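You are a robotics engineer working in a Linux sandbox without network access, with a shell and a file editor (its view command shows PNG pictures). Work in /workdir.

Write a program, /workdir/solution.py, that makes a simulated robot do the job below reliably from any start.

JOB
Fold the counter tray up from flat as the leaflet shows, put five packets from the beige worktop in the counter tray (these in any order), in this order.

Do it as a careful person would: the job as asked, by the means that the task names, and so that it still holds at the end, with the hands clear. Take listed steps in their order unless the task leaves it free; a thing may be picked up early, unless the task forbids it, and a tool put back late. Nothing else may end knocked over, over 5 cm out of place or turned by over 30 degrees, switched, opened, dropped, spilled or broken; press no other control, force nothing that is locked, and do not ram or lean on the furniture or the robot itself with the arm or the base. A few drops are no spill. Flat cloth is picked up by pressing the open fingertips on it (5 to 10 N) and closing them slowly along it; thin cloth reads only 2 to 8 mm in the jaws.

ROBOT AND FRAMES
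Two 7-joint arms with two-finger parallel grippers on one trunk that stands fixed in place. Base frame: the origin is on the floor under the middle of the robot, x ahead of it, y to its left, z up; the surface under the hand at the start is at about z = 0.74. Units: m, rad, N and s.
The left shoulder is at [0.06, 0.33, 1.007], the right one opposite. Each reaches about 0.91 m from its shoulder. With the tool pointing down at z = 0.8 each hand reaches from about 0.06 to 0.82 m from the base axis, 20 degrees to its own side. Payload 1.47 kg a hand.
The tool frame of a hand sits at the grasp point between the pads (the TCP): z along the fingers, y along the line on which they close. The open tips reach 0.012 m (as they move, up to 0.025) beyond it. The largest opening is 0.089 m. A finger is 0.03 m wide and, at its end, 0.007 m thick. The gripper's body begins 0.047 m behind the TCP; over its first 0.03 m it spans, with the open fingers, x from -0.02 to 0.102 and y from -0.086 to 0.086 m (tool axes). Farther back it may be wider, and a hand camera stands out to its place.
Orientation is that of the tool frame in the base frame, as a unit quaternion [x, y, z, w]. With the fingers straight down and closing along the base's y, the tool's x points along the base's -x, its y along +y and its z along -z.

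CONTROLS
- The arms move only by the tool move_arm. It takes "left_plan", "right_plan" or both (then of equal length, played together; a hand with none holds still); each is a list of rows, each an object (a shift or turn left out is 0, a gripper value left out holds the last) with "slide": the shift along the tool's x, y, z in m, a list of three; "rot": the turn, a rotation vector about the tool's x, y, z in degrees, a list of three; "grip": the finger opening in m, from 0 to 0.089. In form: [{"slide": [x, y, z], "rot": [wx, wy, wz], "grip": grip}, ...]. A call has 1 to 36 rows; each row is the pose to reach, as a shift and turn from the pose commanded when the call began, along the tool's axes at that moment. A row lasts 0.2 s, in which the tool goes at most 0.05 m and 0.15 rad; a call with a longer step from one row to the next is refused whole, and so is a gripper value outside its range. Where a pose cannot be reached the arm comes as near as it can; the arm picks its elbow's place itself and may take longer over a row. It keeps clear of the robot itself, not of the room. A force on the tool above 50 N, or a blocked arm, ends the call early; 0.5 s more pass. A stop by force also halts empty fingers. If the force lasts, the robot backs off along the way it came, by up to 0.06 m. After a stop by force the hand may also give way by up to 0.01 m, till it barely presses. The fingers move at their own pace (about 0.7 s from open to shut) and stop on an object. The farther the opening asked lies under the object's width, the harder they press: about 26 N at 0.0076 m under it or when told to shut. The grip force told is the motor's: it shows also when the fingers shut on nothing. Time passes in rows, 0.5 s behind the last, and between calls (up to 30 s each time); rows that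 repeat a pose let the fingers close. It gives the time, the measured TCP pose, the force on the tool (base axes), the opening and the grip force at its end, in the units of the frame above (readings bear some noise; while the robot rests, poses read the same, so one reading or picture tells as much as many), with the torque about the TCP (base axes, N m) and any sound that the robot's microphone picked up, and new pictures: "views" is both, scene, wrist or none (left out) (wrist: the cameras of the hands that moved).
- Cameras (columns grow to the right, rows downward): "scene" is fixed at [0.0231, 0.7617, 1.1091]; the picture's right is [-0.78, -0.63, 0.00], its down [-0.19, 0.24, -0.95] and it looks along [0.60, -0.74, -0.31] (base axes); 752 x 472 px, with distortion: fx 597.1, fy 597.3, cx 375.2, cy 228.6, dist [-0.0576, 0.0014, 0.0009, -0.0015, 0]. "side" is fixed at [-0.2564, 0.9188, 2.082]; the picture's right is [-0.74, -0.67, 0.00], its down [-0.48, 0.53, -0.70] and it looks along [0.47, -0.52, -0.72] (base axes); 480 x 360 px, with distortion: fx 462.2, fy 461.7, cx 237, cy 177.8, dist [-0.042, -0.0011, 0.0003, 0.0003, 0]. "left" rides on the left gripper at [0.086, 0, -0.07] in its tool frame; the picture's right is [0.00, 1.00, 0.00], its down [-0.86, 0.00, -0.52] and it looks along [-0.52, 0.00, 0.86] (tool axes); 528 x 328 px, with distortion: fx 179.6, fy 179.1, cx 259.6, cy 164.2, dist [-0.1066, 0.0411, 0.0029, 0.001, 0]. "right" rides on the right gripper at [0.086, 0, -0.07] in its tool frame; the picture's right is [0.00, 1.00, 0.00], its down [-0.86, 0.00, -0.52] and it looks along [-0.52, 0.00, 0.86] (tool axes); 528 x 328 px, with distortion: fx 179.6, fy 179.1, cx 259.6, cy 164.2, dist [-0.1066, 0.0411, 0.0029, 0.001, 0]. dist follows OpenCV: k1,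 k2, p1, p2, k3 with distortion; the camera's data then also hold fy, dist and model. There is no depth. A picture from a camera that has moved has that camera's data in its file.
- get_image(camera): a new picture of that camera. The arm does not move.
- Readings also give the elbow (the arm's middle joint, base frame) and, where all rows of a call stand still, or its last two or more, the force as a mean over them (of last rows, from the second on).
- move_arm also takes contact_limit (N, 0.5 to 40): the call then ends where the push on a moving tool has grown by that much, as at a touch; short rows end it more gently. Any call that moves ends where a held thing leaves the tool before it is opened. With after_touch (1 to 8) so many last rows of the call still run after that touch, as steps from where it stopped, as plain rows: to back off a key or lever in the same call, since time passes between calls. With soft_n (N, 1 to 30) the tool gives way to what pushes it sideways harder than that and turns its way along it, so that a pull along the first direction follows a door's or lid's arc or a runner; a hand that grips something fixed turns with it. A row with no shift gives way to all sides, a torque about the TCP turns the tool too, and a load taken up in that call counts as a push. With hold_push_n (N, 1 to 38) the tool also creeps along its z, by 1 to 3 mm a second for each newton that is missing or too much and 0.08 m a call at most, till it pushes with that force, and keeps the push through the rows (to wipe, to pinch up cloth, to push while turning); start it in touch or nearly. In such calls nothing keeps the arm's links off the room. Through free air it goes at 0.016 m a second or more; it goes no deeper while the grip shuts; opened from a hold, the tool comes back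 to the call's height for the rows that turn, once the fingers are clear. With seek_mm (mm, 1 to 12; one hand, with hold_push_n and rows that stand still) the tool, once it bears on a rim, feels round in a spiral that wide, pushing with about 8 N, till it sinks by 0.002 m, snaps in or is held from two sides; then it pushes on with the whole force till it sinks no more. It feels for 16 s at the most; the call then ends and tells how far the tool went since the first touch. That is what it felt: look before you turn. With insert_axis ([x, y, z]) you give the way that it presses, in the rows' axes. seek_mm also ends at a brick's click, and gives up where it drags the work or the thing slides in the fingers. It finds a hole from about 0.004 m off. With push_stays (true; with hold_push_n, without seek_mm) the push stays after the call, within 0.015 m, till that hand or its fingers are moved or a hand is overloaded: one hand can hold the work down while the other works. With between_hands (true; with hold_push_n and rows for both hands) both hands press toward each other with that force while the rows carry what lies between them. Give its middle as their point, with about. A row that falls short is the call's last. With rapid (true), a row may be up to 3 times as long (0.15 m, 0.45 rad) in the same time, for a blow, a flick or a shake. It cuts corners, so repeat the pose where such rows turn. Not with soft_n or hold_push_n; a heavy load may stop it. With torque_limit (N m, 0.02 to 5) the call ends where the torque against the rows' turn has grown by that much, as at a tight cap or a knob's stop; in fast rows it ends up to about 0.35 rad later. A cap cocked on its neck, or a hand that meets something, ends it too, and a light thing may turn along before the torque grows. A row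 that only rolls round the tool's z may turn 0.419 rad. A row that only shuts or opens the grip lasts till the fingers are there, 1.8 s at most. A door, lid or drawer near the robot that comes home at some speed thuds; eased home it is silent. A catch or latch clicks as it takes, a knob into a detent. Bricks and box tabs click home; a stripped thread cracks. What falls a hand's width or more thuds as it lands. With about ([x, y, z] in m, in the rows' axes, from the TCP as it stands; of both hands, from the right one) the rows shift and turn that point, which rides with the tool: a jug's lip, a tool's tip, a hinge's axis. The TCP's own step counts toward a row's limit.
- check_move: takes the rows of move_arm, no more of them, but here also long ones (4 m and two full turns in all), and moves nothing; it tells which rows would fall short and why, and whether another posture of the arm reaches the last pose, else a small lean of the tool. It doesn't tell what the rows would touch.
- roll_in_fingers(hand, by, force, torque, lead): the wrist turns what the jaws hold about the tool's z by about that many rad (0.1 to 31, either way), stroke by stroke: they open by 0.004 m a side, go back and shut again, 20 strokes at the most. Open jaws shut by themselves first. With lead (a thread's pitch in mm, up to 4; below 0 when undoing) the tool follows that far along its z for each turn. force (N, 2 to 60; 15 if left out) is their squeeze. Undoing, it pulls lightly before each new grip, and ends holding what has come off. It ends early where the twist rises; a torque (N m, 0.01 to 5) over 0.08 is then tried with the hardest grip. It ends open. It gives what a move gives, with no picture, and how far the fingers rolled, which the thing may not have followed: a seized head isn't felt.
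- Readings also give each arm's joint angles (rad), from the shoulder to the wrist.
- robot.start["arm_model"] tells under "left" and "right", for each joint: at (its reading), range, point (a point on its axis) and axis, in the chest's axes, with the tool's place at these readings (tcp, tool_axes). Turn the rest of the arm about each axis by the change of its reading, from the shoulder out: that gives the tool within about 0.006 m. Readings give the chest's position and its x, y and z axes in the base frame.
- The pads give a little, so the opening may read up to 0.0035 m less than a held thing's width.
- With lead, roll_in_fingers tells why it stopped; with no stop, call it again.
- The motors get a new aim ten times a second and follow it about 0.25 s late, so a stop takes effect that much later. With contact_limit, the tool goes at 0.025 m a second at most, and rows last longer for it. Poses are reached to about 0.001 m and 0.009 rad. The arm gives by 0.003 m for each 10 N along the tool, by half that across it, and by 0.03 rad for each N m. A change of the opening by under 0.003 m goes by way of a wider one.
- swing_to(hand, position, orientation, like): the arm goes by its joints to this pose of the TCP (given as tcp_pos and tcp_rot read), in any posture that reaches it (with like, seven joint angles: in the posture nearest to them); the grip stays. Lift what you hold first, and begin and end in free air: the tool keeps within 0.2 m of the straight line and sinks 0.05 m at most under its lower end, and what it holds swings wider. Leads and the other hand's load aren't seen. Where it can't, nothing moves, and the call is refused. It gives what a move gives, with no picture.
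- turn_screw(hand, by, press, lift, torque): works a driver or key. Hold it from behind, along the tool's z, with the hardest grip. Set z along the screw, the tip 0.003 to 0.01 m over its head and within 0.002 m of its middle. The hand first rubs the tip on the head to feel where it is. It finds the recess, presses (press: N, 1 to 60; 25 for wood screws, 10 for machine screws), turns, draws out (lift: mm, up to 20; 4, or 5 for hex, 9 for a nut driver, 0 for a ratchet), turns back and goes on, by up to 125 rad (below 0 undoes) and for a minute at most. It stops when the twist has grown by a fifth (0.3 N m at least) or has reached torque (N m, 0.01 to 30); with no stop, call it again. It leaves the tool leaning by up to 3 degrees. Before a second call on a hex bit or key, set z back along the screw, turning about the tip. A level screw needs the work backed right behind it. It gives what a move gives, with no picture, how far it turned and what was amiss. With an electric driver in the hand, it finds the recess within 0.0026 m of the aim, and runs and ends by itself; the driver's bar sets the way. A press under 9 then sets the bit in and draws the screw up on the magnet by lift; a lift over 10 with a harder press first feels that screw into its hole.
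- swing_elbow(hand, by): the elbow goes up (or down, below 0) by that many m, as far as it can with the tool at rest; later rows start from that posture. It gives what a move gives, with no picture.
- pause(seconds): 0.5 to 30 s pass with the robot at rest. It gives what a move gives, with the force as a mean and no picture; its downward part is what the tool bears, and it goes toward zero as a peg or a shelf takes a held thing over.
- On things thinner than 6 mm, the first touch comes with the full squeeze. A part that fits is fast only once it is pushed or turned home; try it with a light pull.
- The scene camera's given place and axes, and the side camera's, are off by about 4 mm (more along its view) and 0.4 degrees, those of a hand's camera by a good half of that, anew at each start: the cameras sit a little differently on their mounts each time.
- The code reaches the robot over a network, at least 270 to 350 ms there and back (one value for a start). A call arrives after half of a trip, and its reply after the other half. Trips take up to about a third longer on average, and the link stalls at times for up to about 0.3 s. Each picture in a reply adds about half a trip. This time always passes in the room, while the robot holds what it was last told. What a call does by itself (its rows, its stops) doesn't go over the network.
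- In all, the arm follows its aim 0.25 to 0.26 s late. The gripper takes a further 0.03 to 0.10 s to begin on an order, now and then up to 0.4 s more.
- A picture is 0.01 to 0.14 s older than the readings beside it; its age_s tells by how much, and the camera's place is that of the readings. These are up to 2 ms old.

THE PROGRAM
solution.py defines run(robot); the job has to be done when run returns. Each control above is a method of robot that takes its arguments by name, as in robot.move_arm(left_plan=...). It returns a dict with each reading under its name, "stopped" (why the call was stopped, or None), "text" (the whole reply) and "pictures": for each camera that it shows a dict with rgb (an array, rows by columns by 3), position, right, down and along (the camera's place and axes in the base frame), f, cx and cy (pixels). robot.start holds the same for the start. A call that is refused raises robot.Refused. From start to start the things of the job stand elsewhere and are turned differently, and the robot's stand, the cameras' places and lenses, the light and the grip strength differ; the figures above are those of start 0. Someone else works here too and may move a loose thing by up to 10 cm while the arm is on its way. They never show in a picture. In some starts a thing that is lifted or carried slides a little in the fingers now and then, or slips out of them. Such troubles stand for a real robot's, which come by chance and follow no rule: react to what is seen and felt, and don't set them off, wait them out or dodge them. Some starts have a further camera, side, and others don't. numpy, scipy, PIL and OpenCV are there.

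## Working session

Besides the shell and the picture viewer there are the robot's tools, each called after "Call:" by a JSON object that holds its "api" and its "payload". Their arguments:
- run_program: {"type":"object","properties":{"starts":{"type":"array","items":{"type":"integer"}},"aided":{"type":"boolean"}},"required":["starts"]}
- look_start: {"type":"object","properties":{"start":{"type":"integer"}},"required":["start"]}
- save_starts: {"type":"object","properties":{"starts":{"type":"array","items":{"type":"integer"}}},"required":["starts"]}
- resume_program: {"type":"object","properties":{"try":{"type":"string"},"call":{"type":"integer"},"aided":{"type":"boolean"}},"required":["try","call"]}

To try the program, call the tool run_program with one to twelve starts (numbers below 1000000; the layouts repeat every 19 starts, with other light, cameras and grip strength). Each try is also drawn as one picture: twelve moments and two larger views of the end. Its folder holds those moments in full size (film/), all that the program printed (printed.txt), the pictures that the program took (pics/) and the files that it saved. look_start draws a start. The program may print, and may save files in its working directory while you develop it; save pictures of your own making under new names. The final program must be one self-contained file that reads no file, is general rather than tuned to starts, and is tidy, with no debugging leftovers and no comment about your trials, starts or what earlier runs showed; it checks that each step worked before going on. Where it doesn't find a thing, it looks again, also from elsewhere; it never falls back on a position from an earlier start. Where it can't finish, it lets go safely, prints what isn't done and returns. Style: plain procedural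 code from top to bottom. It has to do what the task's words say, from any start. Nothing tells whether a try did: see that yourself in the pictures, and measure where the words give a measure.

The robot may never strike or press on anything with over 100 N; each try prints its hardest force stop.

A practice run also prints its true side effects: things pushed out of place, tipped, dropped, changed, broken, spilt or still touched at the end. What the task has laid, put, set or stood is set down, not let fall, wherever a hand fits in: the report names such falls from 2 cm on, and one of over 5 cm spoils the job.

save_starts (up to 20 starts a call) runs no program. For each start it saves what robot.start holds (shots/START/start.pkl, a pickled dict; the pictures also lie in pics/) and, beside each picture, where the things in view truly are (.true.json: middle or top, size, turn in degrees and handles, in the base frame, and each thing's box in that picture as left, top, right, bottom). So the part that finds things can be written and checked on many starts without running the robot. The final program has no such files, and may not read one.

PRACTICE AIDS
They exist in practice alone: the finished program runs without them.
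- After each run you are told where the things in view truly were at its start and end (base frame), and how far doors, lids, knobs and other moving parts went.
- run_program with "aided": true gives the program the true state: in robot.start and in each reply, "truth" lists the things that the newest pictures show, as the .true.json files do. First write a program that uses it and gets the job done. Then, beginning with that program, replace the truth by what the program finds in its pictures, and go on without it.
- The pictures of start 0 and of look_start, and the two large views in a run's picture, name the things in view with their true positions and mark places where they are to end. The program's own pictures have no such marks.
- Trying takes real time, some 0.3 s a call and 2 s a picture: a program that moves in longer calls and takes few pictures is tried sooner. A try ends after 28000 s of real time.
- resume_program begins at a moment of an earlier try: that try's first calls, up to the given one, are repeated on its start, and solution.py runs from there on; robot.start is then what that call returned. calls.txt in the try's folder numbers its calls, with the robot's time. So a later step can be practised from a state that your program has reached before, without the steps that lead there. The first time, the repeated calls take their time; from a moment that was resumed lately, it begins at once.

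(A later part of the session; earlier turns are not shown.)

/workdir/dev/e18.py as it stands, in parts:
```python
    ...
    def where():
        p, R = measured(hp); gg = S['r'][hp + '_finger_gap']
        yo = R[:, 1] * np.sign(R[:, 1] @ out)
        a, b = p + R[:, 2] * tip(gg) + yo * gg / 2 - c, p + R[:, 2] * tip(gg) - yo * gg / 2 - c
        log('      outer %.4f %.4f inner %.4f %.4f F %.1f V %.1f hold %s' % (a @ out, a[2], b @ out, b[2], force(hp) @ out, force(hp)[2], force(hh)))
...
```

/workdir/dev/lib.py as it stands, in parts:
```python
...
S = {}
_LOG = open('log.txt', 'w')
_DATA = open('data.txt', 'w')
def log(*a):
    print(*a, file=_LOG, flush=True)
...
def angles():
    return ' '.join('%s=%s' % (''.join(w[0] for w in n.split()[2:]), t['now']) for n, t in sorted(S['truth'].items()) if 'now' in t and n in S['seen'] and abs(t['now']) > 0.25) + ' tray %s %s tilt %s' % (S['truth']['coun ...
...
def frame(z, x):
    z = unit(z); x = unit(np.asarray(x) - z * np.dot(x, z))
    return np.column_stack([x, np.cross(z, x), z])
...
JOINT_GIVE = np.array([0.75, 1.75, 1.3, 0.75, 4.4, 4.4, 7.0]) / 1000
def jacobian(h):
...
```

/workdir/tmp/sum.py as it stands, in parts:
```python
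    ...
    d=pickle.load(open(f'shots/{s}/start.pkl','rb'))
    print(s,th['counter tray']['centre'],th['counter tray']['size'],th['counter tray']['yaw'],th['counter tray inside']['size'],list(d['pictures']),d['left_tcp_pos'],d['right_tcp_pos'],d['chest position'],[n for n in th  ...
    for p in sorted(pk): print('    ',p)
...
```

View /workdir/tmp/a.png

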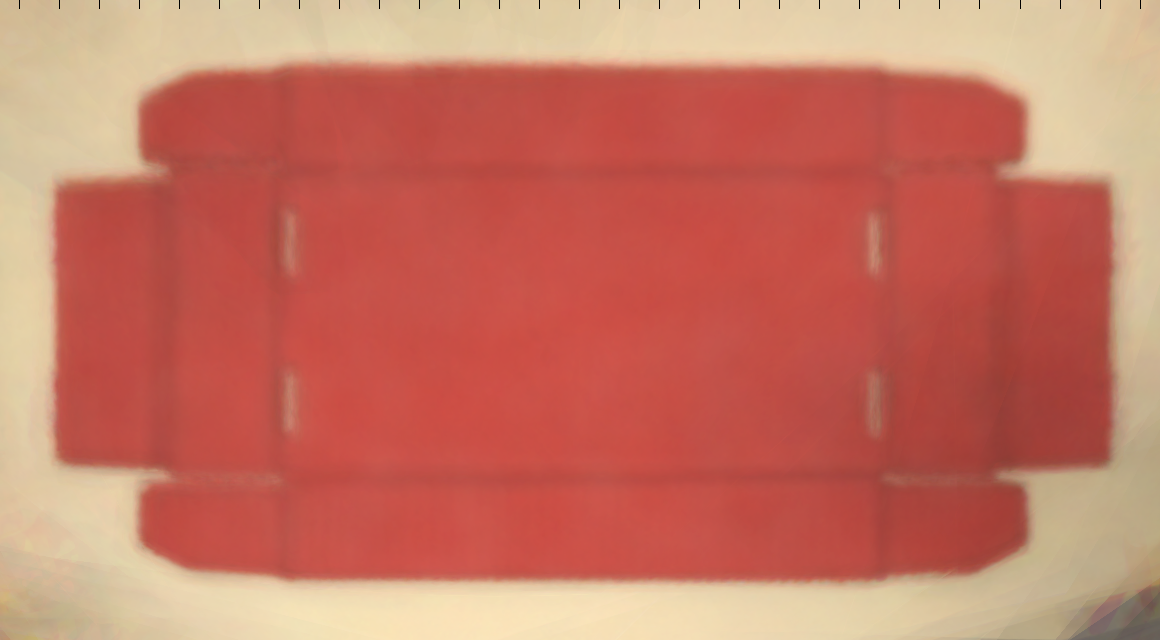

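```bash
cd /workdir; cat > tmp/c.py <<'EOF'
import pickle,numpy as np
exec(open('dev/lib.py').read().replace("open('log.txt', 'w')","None").replace("open('data.txt', 'w')","None"))
st=pickle.load(open('shots/10/start.pkl','rb'))
class R_: start=st
S['robot']=R_
rows=[l.split() for l in open('runs/029_start10/data.txt') if l.startswith('right')]
for r in rows:
    x=np.array(r[1:],float); print(x[:3],x[7:10],x[14:17])
x=np.array(rows[-1][1:],float)
S['r']={'right_joint angles':x[20:27]}
J=jacobian('right'); Jt=J[:3]+np.cross(J[3:].T,[0,0,-0.0246]).T
C=Jt@np.diag(JOINT_GIVE)@Jt.T
print(C*1000); print(np.linalg.eigh(C*1000))
for d in ([8.2,3.3,16],[13.2,-7.7,16],[11.5,-8,16],[8.2,-2,16]): print(d,np.linalg.solve(C*1000,d))
EOF
python3 tmp/c.py
```

```text
[ 0.5182 -0.1192  0.7713] [ 0.5175 -0.1195  0.7722] [0.  0.7 0.1]
[ 0.5088 -0.1232  0.7535] [ 0.5169 -0.1194  0.768 ] [ 4.3  3.2 18.1]
[ 0.5087 -0.1227  0.752 ] [ 0.5169 -0.1194  0.768 ] [ 3.5  2.2 21.4]
[[ 0.674  -0.0469  0.4061]
 [-0.0469  0.6146  0.1791]
 [ 0.4061  0.1791  0.5474]]
EighResult(eigenvalues=array([0.1403, 0.6573, 1.0384]), eigenvectors=array([[-0.5888, -0.3728,  0.7171],
       [-0.3359,  0.9199,  0.2025],
       [ 0.7352,  0.1217,  0.6669]]))
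[8.2, 3.3, 16] [-13.6461  -7.8938  41.9346]
[13.2, -7.7, 16] [ -9.0609 -26.1946  44.5218]
[11.5, -8, 16] [-14.7712 -28.5807  49.5383]
[8.2, -2, 16] [-19.0922 -19.1869  49.6697]
```

```bash
mkdir -p /workdir/src; cd /workdir; cat > src/1_head.py <<'EOF'
"""Fold the counter tray up from flat and put the five packets in it.

A place is (x, y, yaw) on the worktop. The tray's u runs along its length to the robot's left,
its v across it, away from the robot. A pose is (position, rotation matrix, finger opening).
"""
import cv2
import numpy as np
from scipy import ndimage
from scipy.spatial.transform import Rotation

HANDS = ("left", "right")
SIDE = {"left": 1, "right": -1}
OTHER = {"left": "right", "right": "left"}
UP = np.array([0.0, 0.0, 1.0])

# The tray's blank (m), measured from its middle and from crease to crease.
CARD = 0.003
HALF_LENGTH, HALF_WIDTH = 0.153, 0.0765
WALL, EAR_HINGE, EAR = 0.0525, 0.150, 0.070
OUTER, TOP, INNER = 0.0532, 0.007, 0.0496
FLAP_EDGE = HALF_LENGTH + OUTER + TOP + INNER
PACKET_COUNT = 5
PACKET_LENGTH, PACKET_WIDTH, PACKET_HEIGHT = 0.076, 0.044, 0.040

state = {}


class Failed(Exception):
    """A step did not work, even when it was tried again."""


# ---------------------------------------------------------------- geometry

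def unit(v):
    return np.asarray(v, float) / np.linalg.norm(v)


def turn(axis, degrees):
    return Rotation.from_rotvec(unit(axis) * np.radians(degrees)).as_matrix()


def heading_2d(degrees):
    return np.array([np.cos(np.radians(degrees)), np.sin(np.radians(degrees))])


def axes(place):
    """The middle of a place on the worktop, and its u and v."""
    c, s = np.cos(place[2]), np.sin(place[2])
    return np.array([place[0], place[1], state["table"]]), np.array([-s, c, 0.0]), np.array([c, s, 0.0])


def in_base(place, points):
    """Points given as (u, v, height) at a place, in the base frame."""
    c, u, v = axes(place)
    return c + np.asarray(points) @ np.array([u, v, UP])


def flap_line(outer, top, inner):
    """The creases and the edge of an end flap as (u, height), with its creases at these angles."""
    steps = [[HALF_LENGTH, CARD / 2], OUTER * heading_2d(outer), TOP * heading_2d(outer + top),
             INNER * heading_2d(outer + top + inner)]
    return np.cumsum(steps, axis=0)


def wall_points(side, angle, points):
    """Points (u, up the wall, off its inner face) of the long wall on that side of v, as (u, v, height)."""
    c, s = heading_2d(angle)
    u, up, off = np.asarray(points, float).T
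    return np.column_stack([u, side * (HALF_WIDTH + up * c - off * s), CARD / 2 + up * s + off * c])


def ear_points(side, end, wall, angle, points):
    """Points (from the ear's crease, up the wall) of an ear, as (u, v, height)."""
    c, s = heading_2d(angle)
    return wall_points(side, wall, [(end * (EAR_HINGE + r * c), up, r * s) for r, up in points])


def tray_panels(folds):
    """The tray's panels as lists of corners (u, v, height)."""
    panels = [np.array([(a * HALF_LENGTH, b * HALF_WIDTH, CARD / 2) for a, b in ((1, 1), (1, -1), (-1, -1), (-1, 1))])]
    ear = [(0, 0.003), (EAR - 0.005, 0.004), (EAR, 0.010), (EAR, 0.032), (0.046, 0.0475), (0, 0.0495)]
    for side in (1, -1):
        wall = folds["wall", side]
        panels.append(wall_points(side, wall, [(EAR_HINGE, 0, 0), (EAR_HINGE, WALL, 0), (-EAR_HINGE, WALL, 0), (-EAR_HINGE, 0, 0)]))
        panels += [ear_points(side, end, wall, folds["ear", side, end], ear) for end in (1, -1)]
    for end in (1, -1):
        line = flap_line(folds["outer", end], folds["top", end], folds["inner", end])
        for i, (near, far) in enumerate(((HALF_WIDTH, HALF_WIDTH), (0.072, 0.072), (0.072, 0.070))):
            corners = ((i, near), (i + 1, far), (i + 1, -far), (i, -near))
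            panels.append(np.array([(end * line[k, 0], v, line[k, 1]) for k, v in corners]))
    return panels


def packet_hull():
    """Points (u, v, height) on a packet that lies along u: a round body with a flat seal at each end."""
    ring = [heading_2d(a) for a in range(0, 360, 30)]
    ring = [np.sign(d) * np.abs(d) ** 0.75 for d in ring]
    body = [(end * 0.021, d[0] * PACKET_WIDTH / 2, (1 + d[1]) * PACKET_HEIGHT / 2) for end in (1, -1) for d in ring]
    seals = [(end * PACKET_LENGTH / 2, side * PACKET_WIDTH / 2, PACKET_HEIGHT / 2) for end in (1, -1) for side in (1, -1)]
    return np.array(body + seals)

EOF
cat > src/2_vision.py <<'EOF'

# ---------------------------------------------------------------- seeing

def camera_of(view, mount=None):
    """The place and axes of a picture's camera, with the error of its mount taken out."""
    mount = state["mount"][view["name"]] if mount is None else mount
    return view["position"] + mount[:3] @ view["axes"], Rotation.from_rotvec(mount[3:]).as_matrix() @ view["axes"]


def project(view, points, mount=None):
    position, camera_axes = camera_of(view, mount)
    p = (np.asarray(points) - position) @ camera_axes.T
    return p[..., :2] / np.maximum(p[..., 2:], 0.005) * view["focus"] + view["centre"]


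def sample(image, pixels):
    """Values of an image at these pixels; 0 outside it."""
    flat = np.clip(pixels, -10, 2000).astype(np.float32).reshape(-1, pixels.shape[-2], 2)
    parts = [cv2.remap(image, flat[i:i + 30000], None, cv2.INTER_LINEAR) for i in range(0, len(flat), 30000)]
    return np.concatenate(parts).reshape(pixels.shape[:-1])


def worktop_grid(step, x=(0.2, 1.0), y=(-0.75, 0.75)):
    X, Y = np.meshgrid(np.arange(x[0], x[1], step), np.arange(y[0], y[1], step), indexing="ij")
    return np.stack([X, Y, np.full_like(X, state["table"])], axis=-1)


def make_view(name, picture):
    """A picture without its distortion, and how much each pixel is bare worktop, coloured or yellow."""
    focus = np.array([picture["f"], picture.get("fy", picture["f"])])
    centre = np.array([picture["cx"], picture["cy"]])
    K = np.array([[focus[0], 0, centre[0]], [0, focus[1], centre[1]], [0, 0, 1]])
    rgb = cv2.undistort(np.ascontiguousarray(picture["rgb"]), K, np.array(picture.get("dist", np.zeros(5)), float))
    rgb = cv2.GaussianBlur(rgb.astype(np.float32), (0, 0), 0.6)
    if name in HANDS:
        rgb[int(centre[1] + 0.62 * focus[1]):] = 0
    view = dict(name=name, focus=focus, centre=centre, position=np.array(picture["position"], float),
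                axes=np.array([picture["right"], picture["down"], picture["along"]], float), bright=rgb[..., 1])
    logs = np.log(rgb + 4)
    a, b = logs[..., 0] - logs[..., 1], logs[..., 1] - logs[..., 2]
    if name not in state["beige"]:
        pixels = project(view, worktop_grid(0.01, (0.42, 0.75), (-0.45, 0.45)))
        A, B, G = (sample(m, pixels) for m in (a, b, rgb[..., 1]))
        pale = (G > 70) & (np.abs(A - 0.1) < 0.15) & (np.abs(B - 0.22) < 0.17)
        if pale.sum() > 100:
            state["beige"][name] = np.median(A[pale]), np.median(B[pale])
    a0, b0 = state["beige"].get(name, (0.1, 0.2))
    a, b, lit = a - a0, b - b0, rgb[..., 0] > 35
    view["colour"] = (np.clip(np.maximum(a / 0.78, b / 1.25), 0, 1) * lit).astype(np.float32)
    view["yellow"] = (np.clip(np.maximum(b / 0.9, (a - 0.95) / 0.3 * (b > 0.05)), 0, 1) * lit).astype(np.float32)
    view["table"] = ((np.abs(a - 0.03) < 0.13) & (b > -0.085) & (b < 0.25) & (rgb[..., 1] > 45)).astype(np.float32)
    return view


def outlines(view, parts):
    """For each convex part, its points and the order of those that bound it in the picture."""
    eye = camera_of(view)[0]
    found = []
    for points in parts:
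        if len(points) < 10:
            normal = unit(np.cross(points[1] - points[0], points[2] - points[1]))
            shift = normal * np.sign(normal @ (eye - points[0])) * CARD / 2
        else:
            shift = np.zeros(3)
        pixels = np.clip(project(view, points + shift), -5000, 5000)
        found.append((shift, pixels, cv2.convexHull(pixels.astype(np.float32), returnPoints=False).ravel()))
    return found


def silhouette(view, parts):
    mask = np.zeros(view["table"].shape, np.uint8)
    for _, pixels, order in outlines(view, parts):
        cv2.fillConvexPoly(mask, np.round(pixels[order] * 8).astype(np.int32), 1, shift=3)
    return mask.astype(np.float32)


def edge_matches(view, parts, reach, hidden):
    """Points on the silhouette of the parts, each with the nearest place where colour meets bare worktop."""
    rows, first = [], 0
    for points, (shift, pixels, order) in zip(parts, outlines(view, parts)):
        for i, j in zip(order, np.roll(order, -1)):
            along = pixels[j] - pixels[i]
            count = int(min(np.linalg.norm(along) / 3, 100))
            if count:
                normal = unit([along[1], -along[0]])
                rows += [(first + i, first + j, (k + 0.5) / count, *normal, *shift) for k in range(count)]
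        first += len(points)
    rows = np.array(rows).reshape(-1, 8)
    ends, share, normal, shift = rows[:, :2].astype(int), rows[:, 2:3], rows[:, 3:5], rows[:, 5:]
    points = np.vstack(parts)
    at = project(view, points[ends[:, 0]] * (1 - share) + points[ends[:, 1]] * share + shift)
    if not len(at):
        return None
    offsets = np.arange(-reach, reach + 0.1, 0.5)
    line = at[:, None] + normal[:, None] * offsets[:, None]
    colour = sample(view["colour"], line)
    edge = (colour[:, :-1] >= 0.36) & (colour[:, 1:] < 0.36)
    edge &= sample(view["table"], line + 3 * normal[:, None])[:, :-1] > 0.5
    edge &= sample(view["colour"], line - 2 * normal[:, None])[:, :-1] > 0.5
    k = np.argmin(np.where(edge, np.abs(offsets[:-1]), 99), axis=1)
    n = np.arange(len(k))
    offset = offsets[k] + 0.5 * (colour[n, k] - 0.36) / np.maximum(colour[n, k] - colour[n, k + 1], 1e-3)
    outside = (at + 2.5 * normal)[None]
    seen = (sample(silhouette(view, parts), outside)[0] < 0.3) & (sample(hidden, outside)[0] < 0.3)
    keep = seen & edge.any(axis=1)
    clear = seen & (sample(np.maximum(view["table"], view["colour"]), outside)[0] > 0.5)
    return dict(ends=ends[keep], share=share[keep], normal=normal[keep], shift=shift[keep],
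                goal=(at + normal * offset[:, None])[keep], clear=clear.sum())


def fit_outline(views, shape, guess, spread, others=(), reaches=(8, 5, 3, 3), mounts=False):
    """Refine the numbers of a shape, and on request the cameras' mounts, till its outline lies on the pictures' edges.

    Gives the numbers, their standard errors and the share of the outline in plain sight that lies on an edge.
    """
    names = sorted({view["name"] for view in views}) if mounts else []
    size = len(guess)
    prior = np.concatenate([guess] + [np.zeros(6) for _ in names])
    spread = np.concatenate([spread] + [[0.0025] * 3 + [0.004] * 3 for _ in names])
    values = np.concatenate([guess] + [state["mount"][name] for name in names])
    hidden = [cv2.dilate(silhouette(view, others), np.ones((5, 5))) for view in views]
    for reach in reaches:
        matches = [(view, edge_matches(view, shape(values[:size]), reach, mask)) for view, mask in zip(views, hidden)]
        matches = [(view, m) for view, m in matches if m is not None]
        if sum(len(m["goal"]) for _, m in matches) < 8:
            return values[:size], spread[:size], 0.0

        def misfit(x):
            points = np.vstack(shape(x[:size]))
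            errors = []
            for view, m in matches:
                mount = x[size + 6 * names.index(view["name"]):][:6] if mounts else None
                p = points[m["ends"][:, 0]] * (1 - m["share"]) + points[m["ends"][:, 1]] * m["share"] + m["shift"]
                errors.append(((project(view, p, mount) - m["goal"]) * m["normal"]).sum(axis=1))
            return np.concatenate(errors)

        error = misfit(values)
        slope = np.column_stack([(misfit(values + 1e-3 * d) - error) / 1e-3 for d in np.diag(spread)])
        step = np.zeros(len(values))
        for _ in range(5):
            weight = 0.25 / (1 + ((error + slope @ step) / (reach / 4)) ** 2)
            normal = slope.T @ (slope * weight[:, None]) + np.eye(len(values))
            step = -np.linalg.solve(normal, slope.T @ (weight * error) + (values - prior) / spread)
        values = values + step * spread
        for i, name in enumerate(names):
            state["mount"][name] = values[size + 6 * i:size + 6 * i + 6]
    share = (np.abs(error + slope @ step) < 1.5).sum() / max(sum(m["clear"] for _, m in matches), 1)
    return values[:size], (np.sqrt(np.diag(np.linalg.inv(normal))) * spread)[:size], share


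def score_places(views, maps, places, inside, around):
    """How well each place shows colour at the points inside and bare worktop at the points around."""
    points = np.vstack([inside, around]).astype(np.float32)
    signs = np.r_[np.full(len(inside), 1 / len(inside)), np.full(len(around), -1 / len(around))]
    scores = np.zeros(len(places))
    for i in range(0, len(places), 4000):
        x, y, yaw = (places[i:i + 4000, k, None] for k in range(3))
        c, s = np.cos(yaw), np.sin(yaw)
        u, v, z = points.T
        world = np.stack([x - s * u + c * v, y + c * u + s * v, state["table"] + z + 0 * x], axis=-1)
        for view, image in zip(views, maps):
            scores[i:i + 4000] += sample(image, project(view, world)) @ signs
    return scores / len(views)


def place_grid(middle, reach, step):
    lines = [m + np.arange(-round(r / s), round(r / s) + 1) * s for m, r, s in zip(middle, reach, step)]
    return np.stack(np.meshgrid(*lines, indexing="ij"), axis=-1).reshape(-1, 3)


def tray_parts(place, folds):
    return [in_base(place, panel) for panel in tray_panels(folds)]


def packet_parts(places):
    return [in_base(place, packet_hull()) for place in places]


def search_tray(views, middle, reach):
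    """The best place for the tray, as it is folded now, within that reach of a middle."""
    panels = tray_panels(state["folds"])
    inside = np.vstack([0.85 * p + 0.15 * p.mean(axis=0) for p in panels] + [0.5 * panels[0]])
    plan = np.zeros((80, 140), np.uint8)
    for panel in panels:
        cv2.fillConvexPoly(plan, np.round(panel[:, :2] / 0.005 + (70, 40)).astype(np.int32), 1)
    rim = cv2.findContours(cv2.dilate(plan, np.ones((9, 9))), cv2.RETR_EXTERNAL, cv2.CHAIN_APPROX_NONE)[0][0][::6, 0]
    around = np.column_stack([(rim - (70, 40)) * 0.005, np.zeros(len(rim))])
    maps = [cv2.GaussianBlur(view["colour"] * (1 - view["yellow"]) - view["table"], (0, 0), 2) for view in views]
    for step in ((0.02, 0.02, 0.1), (0.005, 0.005, 0.025)):
        places = place_grid(middle, reach, step)
        middle, reach = places[np.argmax(score_places(views, maps, places, inside, around))], step
    return middle


def fit_tray(views, place, free=(), mounts=False):
    """The tray's place and the angles of the creases named in free; None if the pictures don't bear them out."""
    def shape(x):
        return tray_parts(x[:3], {**state["folds"], **dict(zip(free, x[3:]))})

    guess = np.r_[place, [state["folds"][name] for name in free]]
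    spread = np.r_[0.02, 0.02, 0.1, [15.0] * len(free)]
    x, error, share = fit_outline(views, shape, guess, spread, packet_parts(state["packets"]), (12, 8, 5, 3, 3), mounts)
    if share < 0.6 or max(error[:2]) > 0.002 or error[2] > 0.012:
        return None
    return x[:3], dict(zip(free, x[3:]))


def find_packets(views, middle, reach, most):
    """Places of the packets on the worktop within that reach of a middle, the plainest first."""
    tray = tray_parts(state["tray"], state["folds"])
    maps = []
    for view in views:
        masked = cv2.dilate(silhouette(view, tray), np.ones((3, 3)))
        maps.append(cv2.GaussianBlur((np.maximum(view["yellow"], 0.5 * view["colour"]) - view["table"]) * (1 - masked), (0, 0), 1))
    inside = np.array([(u, v, 0.02) for u in (-0.03, -0.015, 0, 0.015, 0.03) for v in (-0.015, 0, 0.015)] + [(0, 0, 0.035)])
    around = np.array([(u, v, 0.02) for u in (-0.03, 0, 0.03) for v in (-0.032, 0.032)] + [(u, v, 0.02) for u in (-0.048, 0.048) for v in (-0.012, 0.012)])
    spots = place_grid((*middle, 0), (*reach, 0), (0.008, 0.008, 1))
    pixels = [project(view, np.column_stack([spots[:, :2], np.full(len(spots), state["table"] + 0.02)])[:, None]) for view in views]
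    yellow = [sample(cv2.GaussianBlur(view["yellow"], (0, 0), 3) * (image > 0), p)[:, 0] for view, image, p in zip(views, maps, pixels)]
    spots = spots[np.max(yellow, axis=0) > 0.15]
    places = (spots[:, None] + np.arange(-6, 6)[:, None] * (0, 0, np.pi / 12)).reshape(-1, 3)
    scores = np.array([score_places([view], [image], places, inside, around) for view, image in zip(views, maps)])
    scores = scores.max(axis=0) + np.minimum(scores.min(axis=0), 0) + 0.3 * scores.mean(axis=0) if len(places) else scores[0]
    found = []
    while len(found) < most and len(places) and scores.max() > 1.0:
        found.append(places[np.argmax(scores)])
        _, u, v = axes(found[-1])
        offset = places[:, :2] - found[-1][:2]
        scores[(offset @ u[:2] / 0.062) ** 2 + (offset @ v[:2] / 0.038) ** 2 < 1] = 0
    for i, place in enumerate(found):
        others = tray + packet_parts(found[:i] + found[i + 1:])
        found[i] = fit_outline(views, lambda x: packet_parts([x]), place, (0.01, 0.01, 0.3), others, (5, 4, 3))[0]
    return found

EOF
cat > tmp/vt.py <<'EOF'
import sys,json,glob,pickle,time
exec(open('src/1_head.py').read()+open('src/2_vision.py').read())
np.set_printoptions(precision=1,suppress=True,linewidth=200)
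def flat():
    f={('wall',s):0.0 for s in (1,-1)}; f.update({('ear',s,e):0.0 for s in (1,-1) for e in (1,-1)}); f.update({(n,e):0.0 for n in ('outer','top','inner') for e in (1,-1)}); return f
def wrap(a): return (a+np.pi/2)%np.pi-np.pi/2
def truth(s):
    T={};P={}
    for f in glob.glob(f'shots/{s}/pics/*.true.json'):
        for t in json.load(open(f))['things']:
            if t['name']=='packet': P[tuple(t['centre'])]=t
            else: T[t['name']]=t
    pl=lambda t:np.array([t['centre'][0],t['centre'][1],wrap(np.radians(t['yaw']-90))])
    return pl(T['counter tray']),[pl(p) for p in P.values()]
def err(a,b): return np.r_[(a[:2]-b[:2])*1000,np.degrees(wrap(a[2]-b[2]))]
if __name__=='__main__':
  for s in range(19):
    st=pickle.load(open(f'shots/{s}/start.pkl','rb'))
    state.update(table=0.74,mount={n:np.zeros(6) for n in ('left','right','scene','side')},beige={},folds=flat(),packets=[])
    t0=time.time()
    views=[make_view(n,st['pictures'][n]) for n in HANDS]
    T,P=truth(s)
    p=search_tray(views,(0.58,0,0),(0.2,0.3,1.5)); t1=time.time()
    r=fit_tray(views,p); t2=time.time()
    state['tray']=r[0] if r else p
    pk=find_packets(views,(0.58,0),(0.32,0.65),7); t3=time.time()
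    e=[min((err(q,t) for t in P),key=lambda e:np.hypot(*e[:2])) for q in pk]
    print(s,err(p,T),err(r[0],T) if r else None,'%.1f %.1f %.1f'%(t1-t0,t2-t1,t3-t2),len(pk),*[np.round(x).astype(int) for x in e])
EOF
python3 tmp/vt.py
```

```text
0 [-1.  -4.  -0.8] [-1.8 -3.6 -0.2] 0.3 0.1 0.1 5 [2 0 0] [-3 -4 -8] [ 1 -4 -1] [ -2  -4 -10] [-6  2  6]
1 [ 8.   1.  -0.7] [-1.  -1.3 -0. ] 0.3 0.1 0.1 5 [6 1 3] [2 1 1] [0 1 7] [ 0 -1  1] [-8 -3 -6]
2 [-0.  -2.  -0.7] [ 0.1 -2.  -0.2] 0.4 0.1 0.1 5 [ 1  0 -4] [0 3 1] [  0  -1 -11] [-1  0  6] [ 0 -3 -1]
3 [ 3.  -5.   0.1] [-5.6 -0.3  0.7] 0.4 0.1 0.1 5 [-1 -2  0] [-1 -3  0] [-3  1  7] [-8 -3 -1] [ 5 -2  2]
4 [4.  2.  0.5] [-3.4 -2.3  0.2] 0.4 0.1 0.1 5 [-5 -1 -2] [-2  0  5] [-1  3  0] [-6  1 -4] [-5 -1  0]
5 [-0.  -2.   0.3] [-3.5 -4.9  0.6] 0.4 0.1 0.1 5 [-2 -1  2] [-5 -4 -9] [-6 -1 -2] [ 2 -3 -1] [ -6  -4 -10]
6 [ 4.  -2.   0.5] [ 0.9  0.1 -0.4] 0.4 0.1 0.1 5 [-1  5  0] [ 1 -3  0] [ 3 -4  0] [-4  3  1] [-3 -3 -1]
7 [ 2.  -4.  -1.2] [-1.  -2.6 -0.3] 0.3 0.1 0.1 5 [ 1 -4  0] [-2 -2  1] [2 3 2] [-8 -5  3] [-4 -1  2]
8 [ 4.   0.  -0.2] [ 3.2  2.1 -0.2] 0.3 0.1 0.1 5 [ 2  0 -3] [4 0 0] [ 0 -2  2] [ 3 -1 -2] [-1  0 -8]
9 [-2.   3.   0.1] [-1.9  2.1  0.4] 0.3 0.1 0.1 5 [-1  2  2] [ 3  1 -1] [5 2 0] [7 5 1] [ -7  19 -10]
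10 [ 1.   1.  -1.1] [-0.8  0.3 -0.8] 0.3 0.1 0.1 5 [ 4 -4 -1] [-2  1  1] [ 5 -3 -2] [-6 -2  4] [-4  1  3]
11 [-4.  -1.   0.6] [-4.2 -1.3  0.3] 0.4 0.1 0.1 5 [-3 -2 -1] [-2 -1 -2] [-4 -1  1] [-4 -1 -9] [  1 -16  22]
12 [-2.  -2.  -0.7] [-3.8 -0.7 -0. ] 0.4 0.1 0.1 5 [-4 -2  0] [ 0 -2 -1] [-7 -4  8] [ 9 -6 -2] [-9  4  6]
13 [ 0.   2.  -0.4] [-4.   0.8 -0.1] 0.3 0.1 0.1 5 [-2  3  3] [ 2  0 -2] [ 1 -2 -3] [-5  2  3] [-11   4   6]
14 [-2.  -4.   0.4] [-0.5 -1.  -0. ] 0.3 0.1 0.1 5 [ 3 -2 -2] [ 4 -4  1] [0 3 1] [-2 -3 -4] [-3  0  5]
15 [-1.  -4.  -0.6] [-2.5 -5.6  0.2] 0.3 0.1 0.1 5 [-2 -4 -2] [ 2 -2  0] [-8 -3  7] [-3 -4  6] [ -5  -2 -10]
16 [ 4.  -3.  -0.5] [-0.3 -1.7  0.4] 0.4 0.1 0.1 5 [1 0 5] [-4 -3  1] [ 1 -3  0] [ 6 -1  3] [ 1 -4 -2]
17 [-2.  -4.   0.2] [-1.8 -0.4 -0.5] 0.3 0.1 0.1 5 [ 1 -2 -1] [-1 -6 -2] [ 2 -1  0] [-1 -5  1] [-3 -7  8]
18 [-5.  -4.  -0.4] [-5.4 -7.5 -0.2] 0.3 0.1 0.1 5 [-8  1  2] [ -3 -12  -9] [-3  1  0] [ -7  -8 -19] [-10   4   9]
```

```bash
cd /workdir; ls; ls src dev tmp runs | head -120; cat src/1_head.py
```

```text
dev
pics
runs
shots
solution.py
src
start0
tmp
dev:
e0.py
e1.py
e10.py
e11.py
e12.py
e13.py
e14.py
e15.py
e16.py
e17.py
e18.py
e2.py
e3.py
e4.py
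e5.py
e6.py
e7.py
e8.py
e9.py
fitk.py
kin.py
l2.sh
last.sh
lib.py
tile.py
topview.py

runs:
002_start13
003_start13
004_start13
005_start13
006_start13
007_start13
008_start13
009_start13
010_start13
011_start13
012_start11
013_start11
014_start10
015_start10
016_start10
017_start10
018_start10
019_start10
020_start10
021_start10
022_start10
023_start10
024_start10
025_start10
026_start10
027_start10
028_start10
029_start10
030_start10
031_start10
032_start10
033_start10
034_start10

src:
1_head.py
2_vision.py

tmp:
a.png
all_a.png
all_b.png
c.py
col.py
leaf.png
leaf.py
sum.py
sum2.py
tops.png
vt.py
"""Fold the counter tray up from flat and put the five packets in it.

A place is (x, y, yaw) on the worktop. The tray's u runs along its length to the robot's left,
its v across it, away from the robot. A pose is (position, rotation matrix, finger opening).
"""
import cv2
import numpy as np
from scipy import ndimage
from scipy.spatial.transform import Rotation

HANDS = ("left", "right")
SIDE = {"left": 1, "right": -1}
OTHER = {"left": "right", "right": "left"}
UP = np.array([0.0, 0.0, 1.0])

# The tray's blank (m), measured from its middle and from crease to crease.
CARD = 0.003
HALF_LENGTH, HALF_WIDTH = 0.153, 0.0765
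WALL, EAR_HINGE, EAR = 0.0525, 0.150, 0.070
OUTER, TOP, INNER = 0.0532, 0.007, 0.0496
FLAP_EDGE = HALF_LENGTH + OUTER + TOP + INNER
PACKET_COUNT = 5
PACKET_LENGTH, PACKET_WIDTH, PACKET_HEIGHT = 0.076, 0.044, 0.040

state = {}


class Failed(Exception):
    """A step did not work, even when it was tried again."""


# ---------------------------------------------------------------- geometry

def unit(v):
    return np.asarray(v, float) / np.linalg.norm(v)


def turn(axis, degrees):
    return Rotation.from_rotvec(unit(axis) * np.radians(degrees)).as_matrix()


def heading_2d(degrees):
    return np.array([np.cos(np.radians(degrees)), np.sin(np.radians(degrees))])


def axes(place):
    """The middle of a place on the worktop, and its u and v."""
    c, s = np.cos(place[2]), np.sin(place[2])
    return np.array([place[0], place[1], state["table"]]), np.array([-s, c, 0.0]), np.array([c, s, 0.0])


def in_base(place, points):
    """Points given as (u, v, height) at a place, in the base frame."""
    c, u, v = axes(place)
    return c + np.asarray(points) @ np.array([u, v, UP])


def flap_line(outer, top, inner):
    """The creases and the edge of an end flap as (u, height), with its creases at these angles."""
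    steps = [[HALF_LENGTH, CARD / 2], OUTER * heading_2d(outer), TOP * heading_2d(outer + top),
             INNER * heading_2d(outer + top + inner)]
    return np.cumsum(steps, axis=0)


def wall_points(side, angle, points):
    """Points (u, up the wall, off its inner face) of the long wall on that side of v, as (u, v, height)."""
    c, s = heading_2d(angle)
    u, up, off = np.asarray(points, float).T
    return np.column_stack([u, side * (HALF_WIDTH + up * c - off * s), CARD / 2 + up * s + off * c])


def ear_points(side, end, wall, angle, points):
    """Points (from the ear's crease, up the wall) of an ear, as (u, v, height)."""
    c, s = heading_2d(angle)
    return wall_points(side, wall, [(end * (EAR_HINGE + r * c), up, r * s) for r, up in points])


def tray_panels(folds):
    """The tray's panels as lists of corners (u, v, height)."""
    panels = [np.array([(a * HALF_LENGTH, b * HALF_WIDTH, CARD / 2) for a, b in ((1, 1), (1, -1), (-1, -1), (-1, 1))])]
    ear = [(0, 0.003), (EAR - 0.005, 0.004), (EAR, 0.010), (EAR, 0.032), (0.046, 0.0475), (0, 0.0495)]
    for side in (1, -1):
        wall = folds["wall", side]
        panels.append(wall_points(side, wall, [(EAR_HINGE, 0, 0), (EAR_HINGE, WALL, 0), (-EAR_HINGE, WALL, 0), (-EAR_HINGE, 0, 0)]))
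        panels += [ear_points(side, end, wall, folds["ear", side, end], ear) for end in (1, -1)]
    for end in (1, -1):
        line = flap_line(folds["outer", end], folds["top", end], folds["inner", end])
        for i, (near, far) in enumerate(((HALF_WIDTH, HALF_WIDTH), (0.072, 0.072), (0.072, 0.070))):
            corners = ((i, near), (i + 1, far), (i + 1, -far), (i, -near))
            panels.append(np.array([(end * line[k, 0], v, line[k, 1]) for k, v in corners]))
    return panels


def packet_hull():
    """Points (u, v, height) on a packet that lies along u: a round body with a flat seal at each end."""
    ring = [heading_2d(a) for a in range(0, 360, 30)]
    ring = [np.sign(d) * np.abs(d) ** 0.75 for d in ring]
    body = [(end * 0.021, d[0] * PACKET_WIDTH / 2, (1 + d[1]) * PACKET_HEIGHT / 2) for end in (1, -1) for d in ring]
    seals = [(end * PACKET_LENGTH / 2, side * PACKET_WIDTH / 2, PACKET_HEIGHT / 2) for end in (1, -1) for side in (1, -1)]
    return np.array(body + seals)
```

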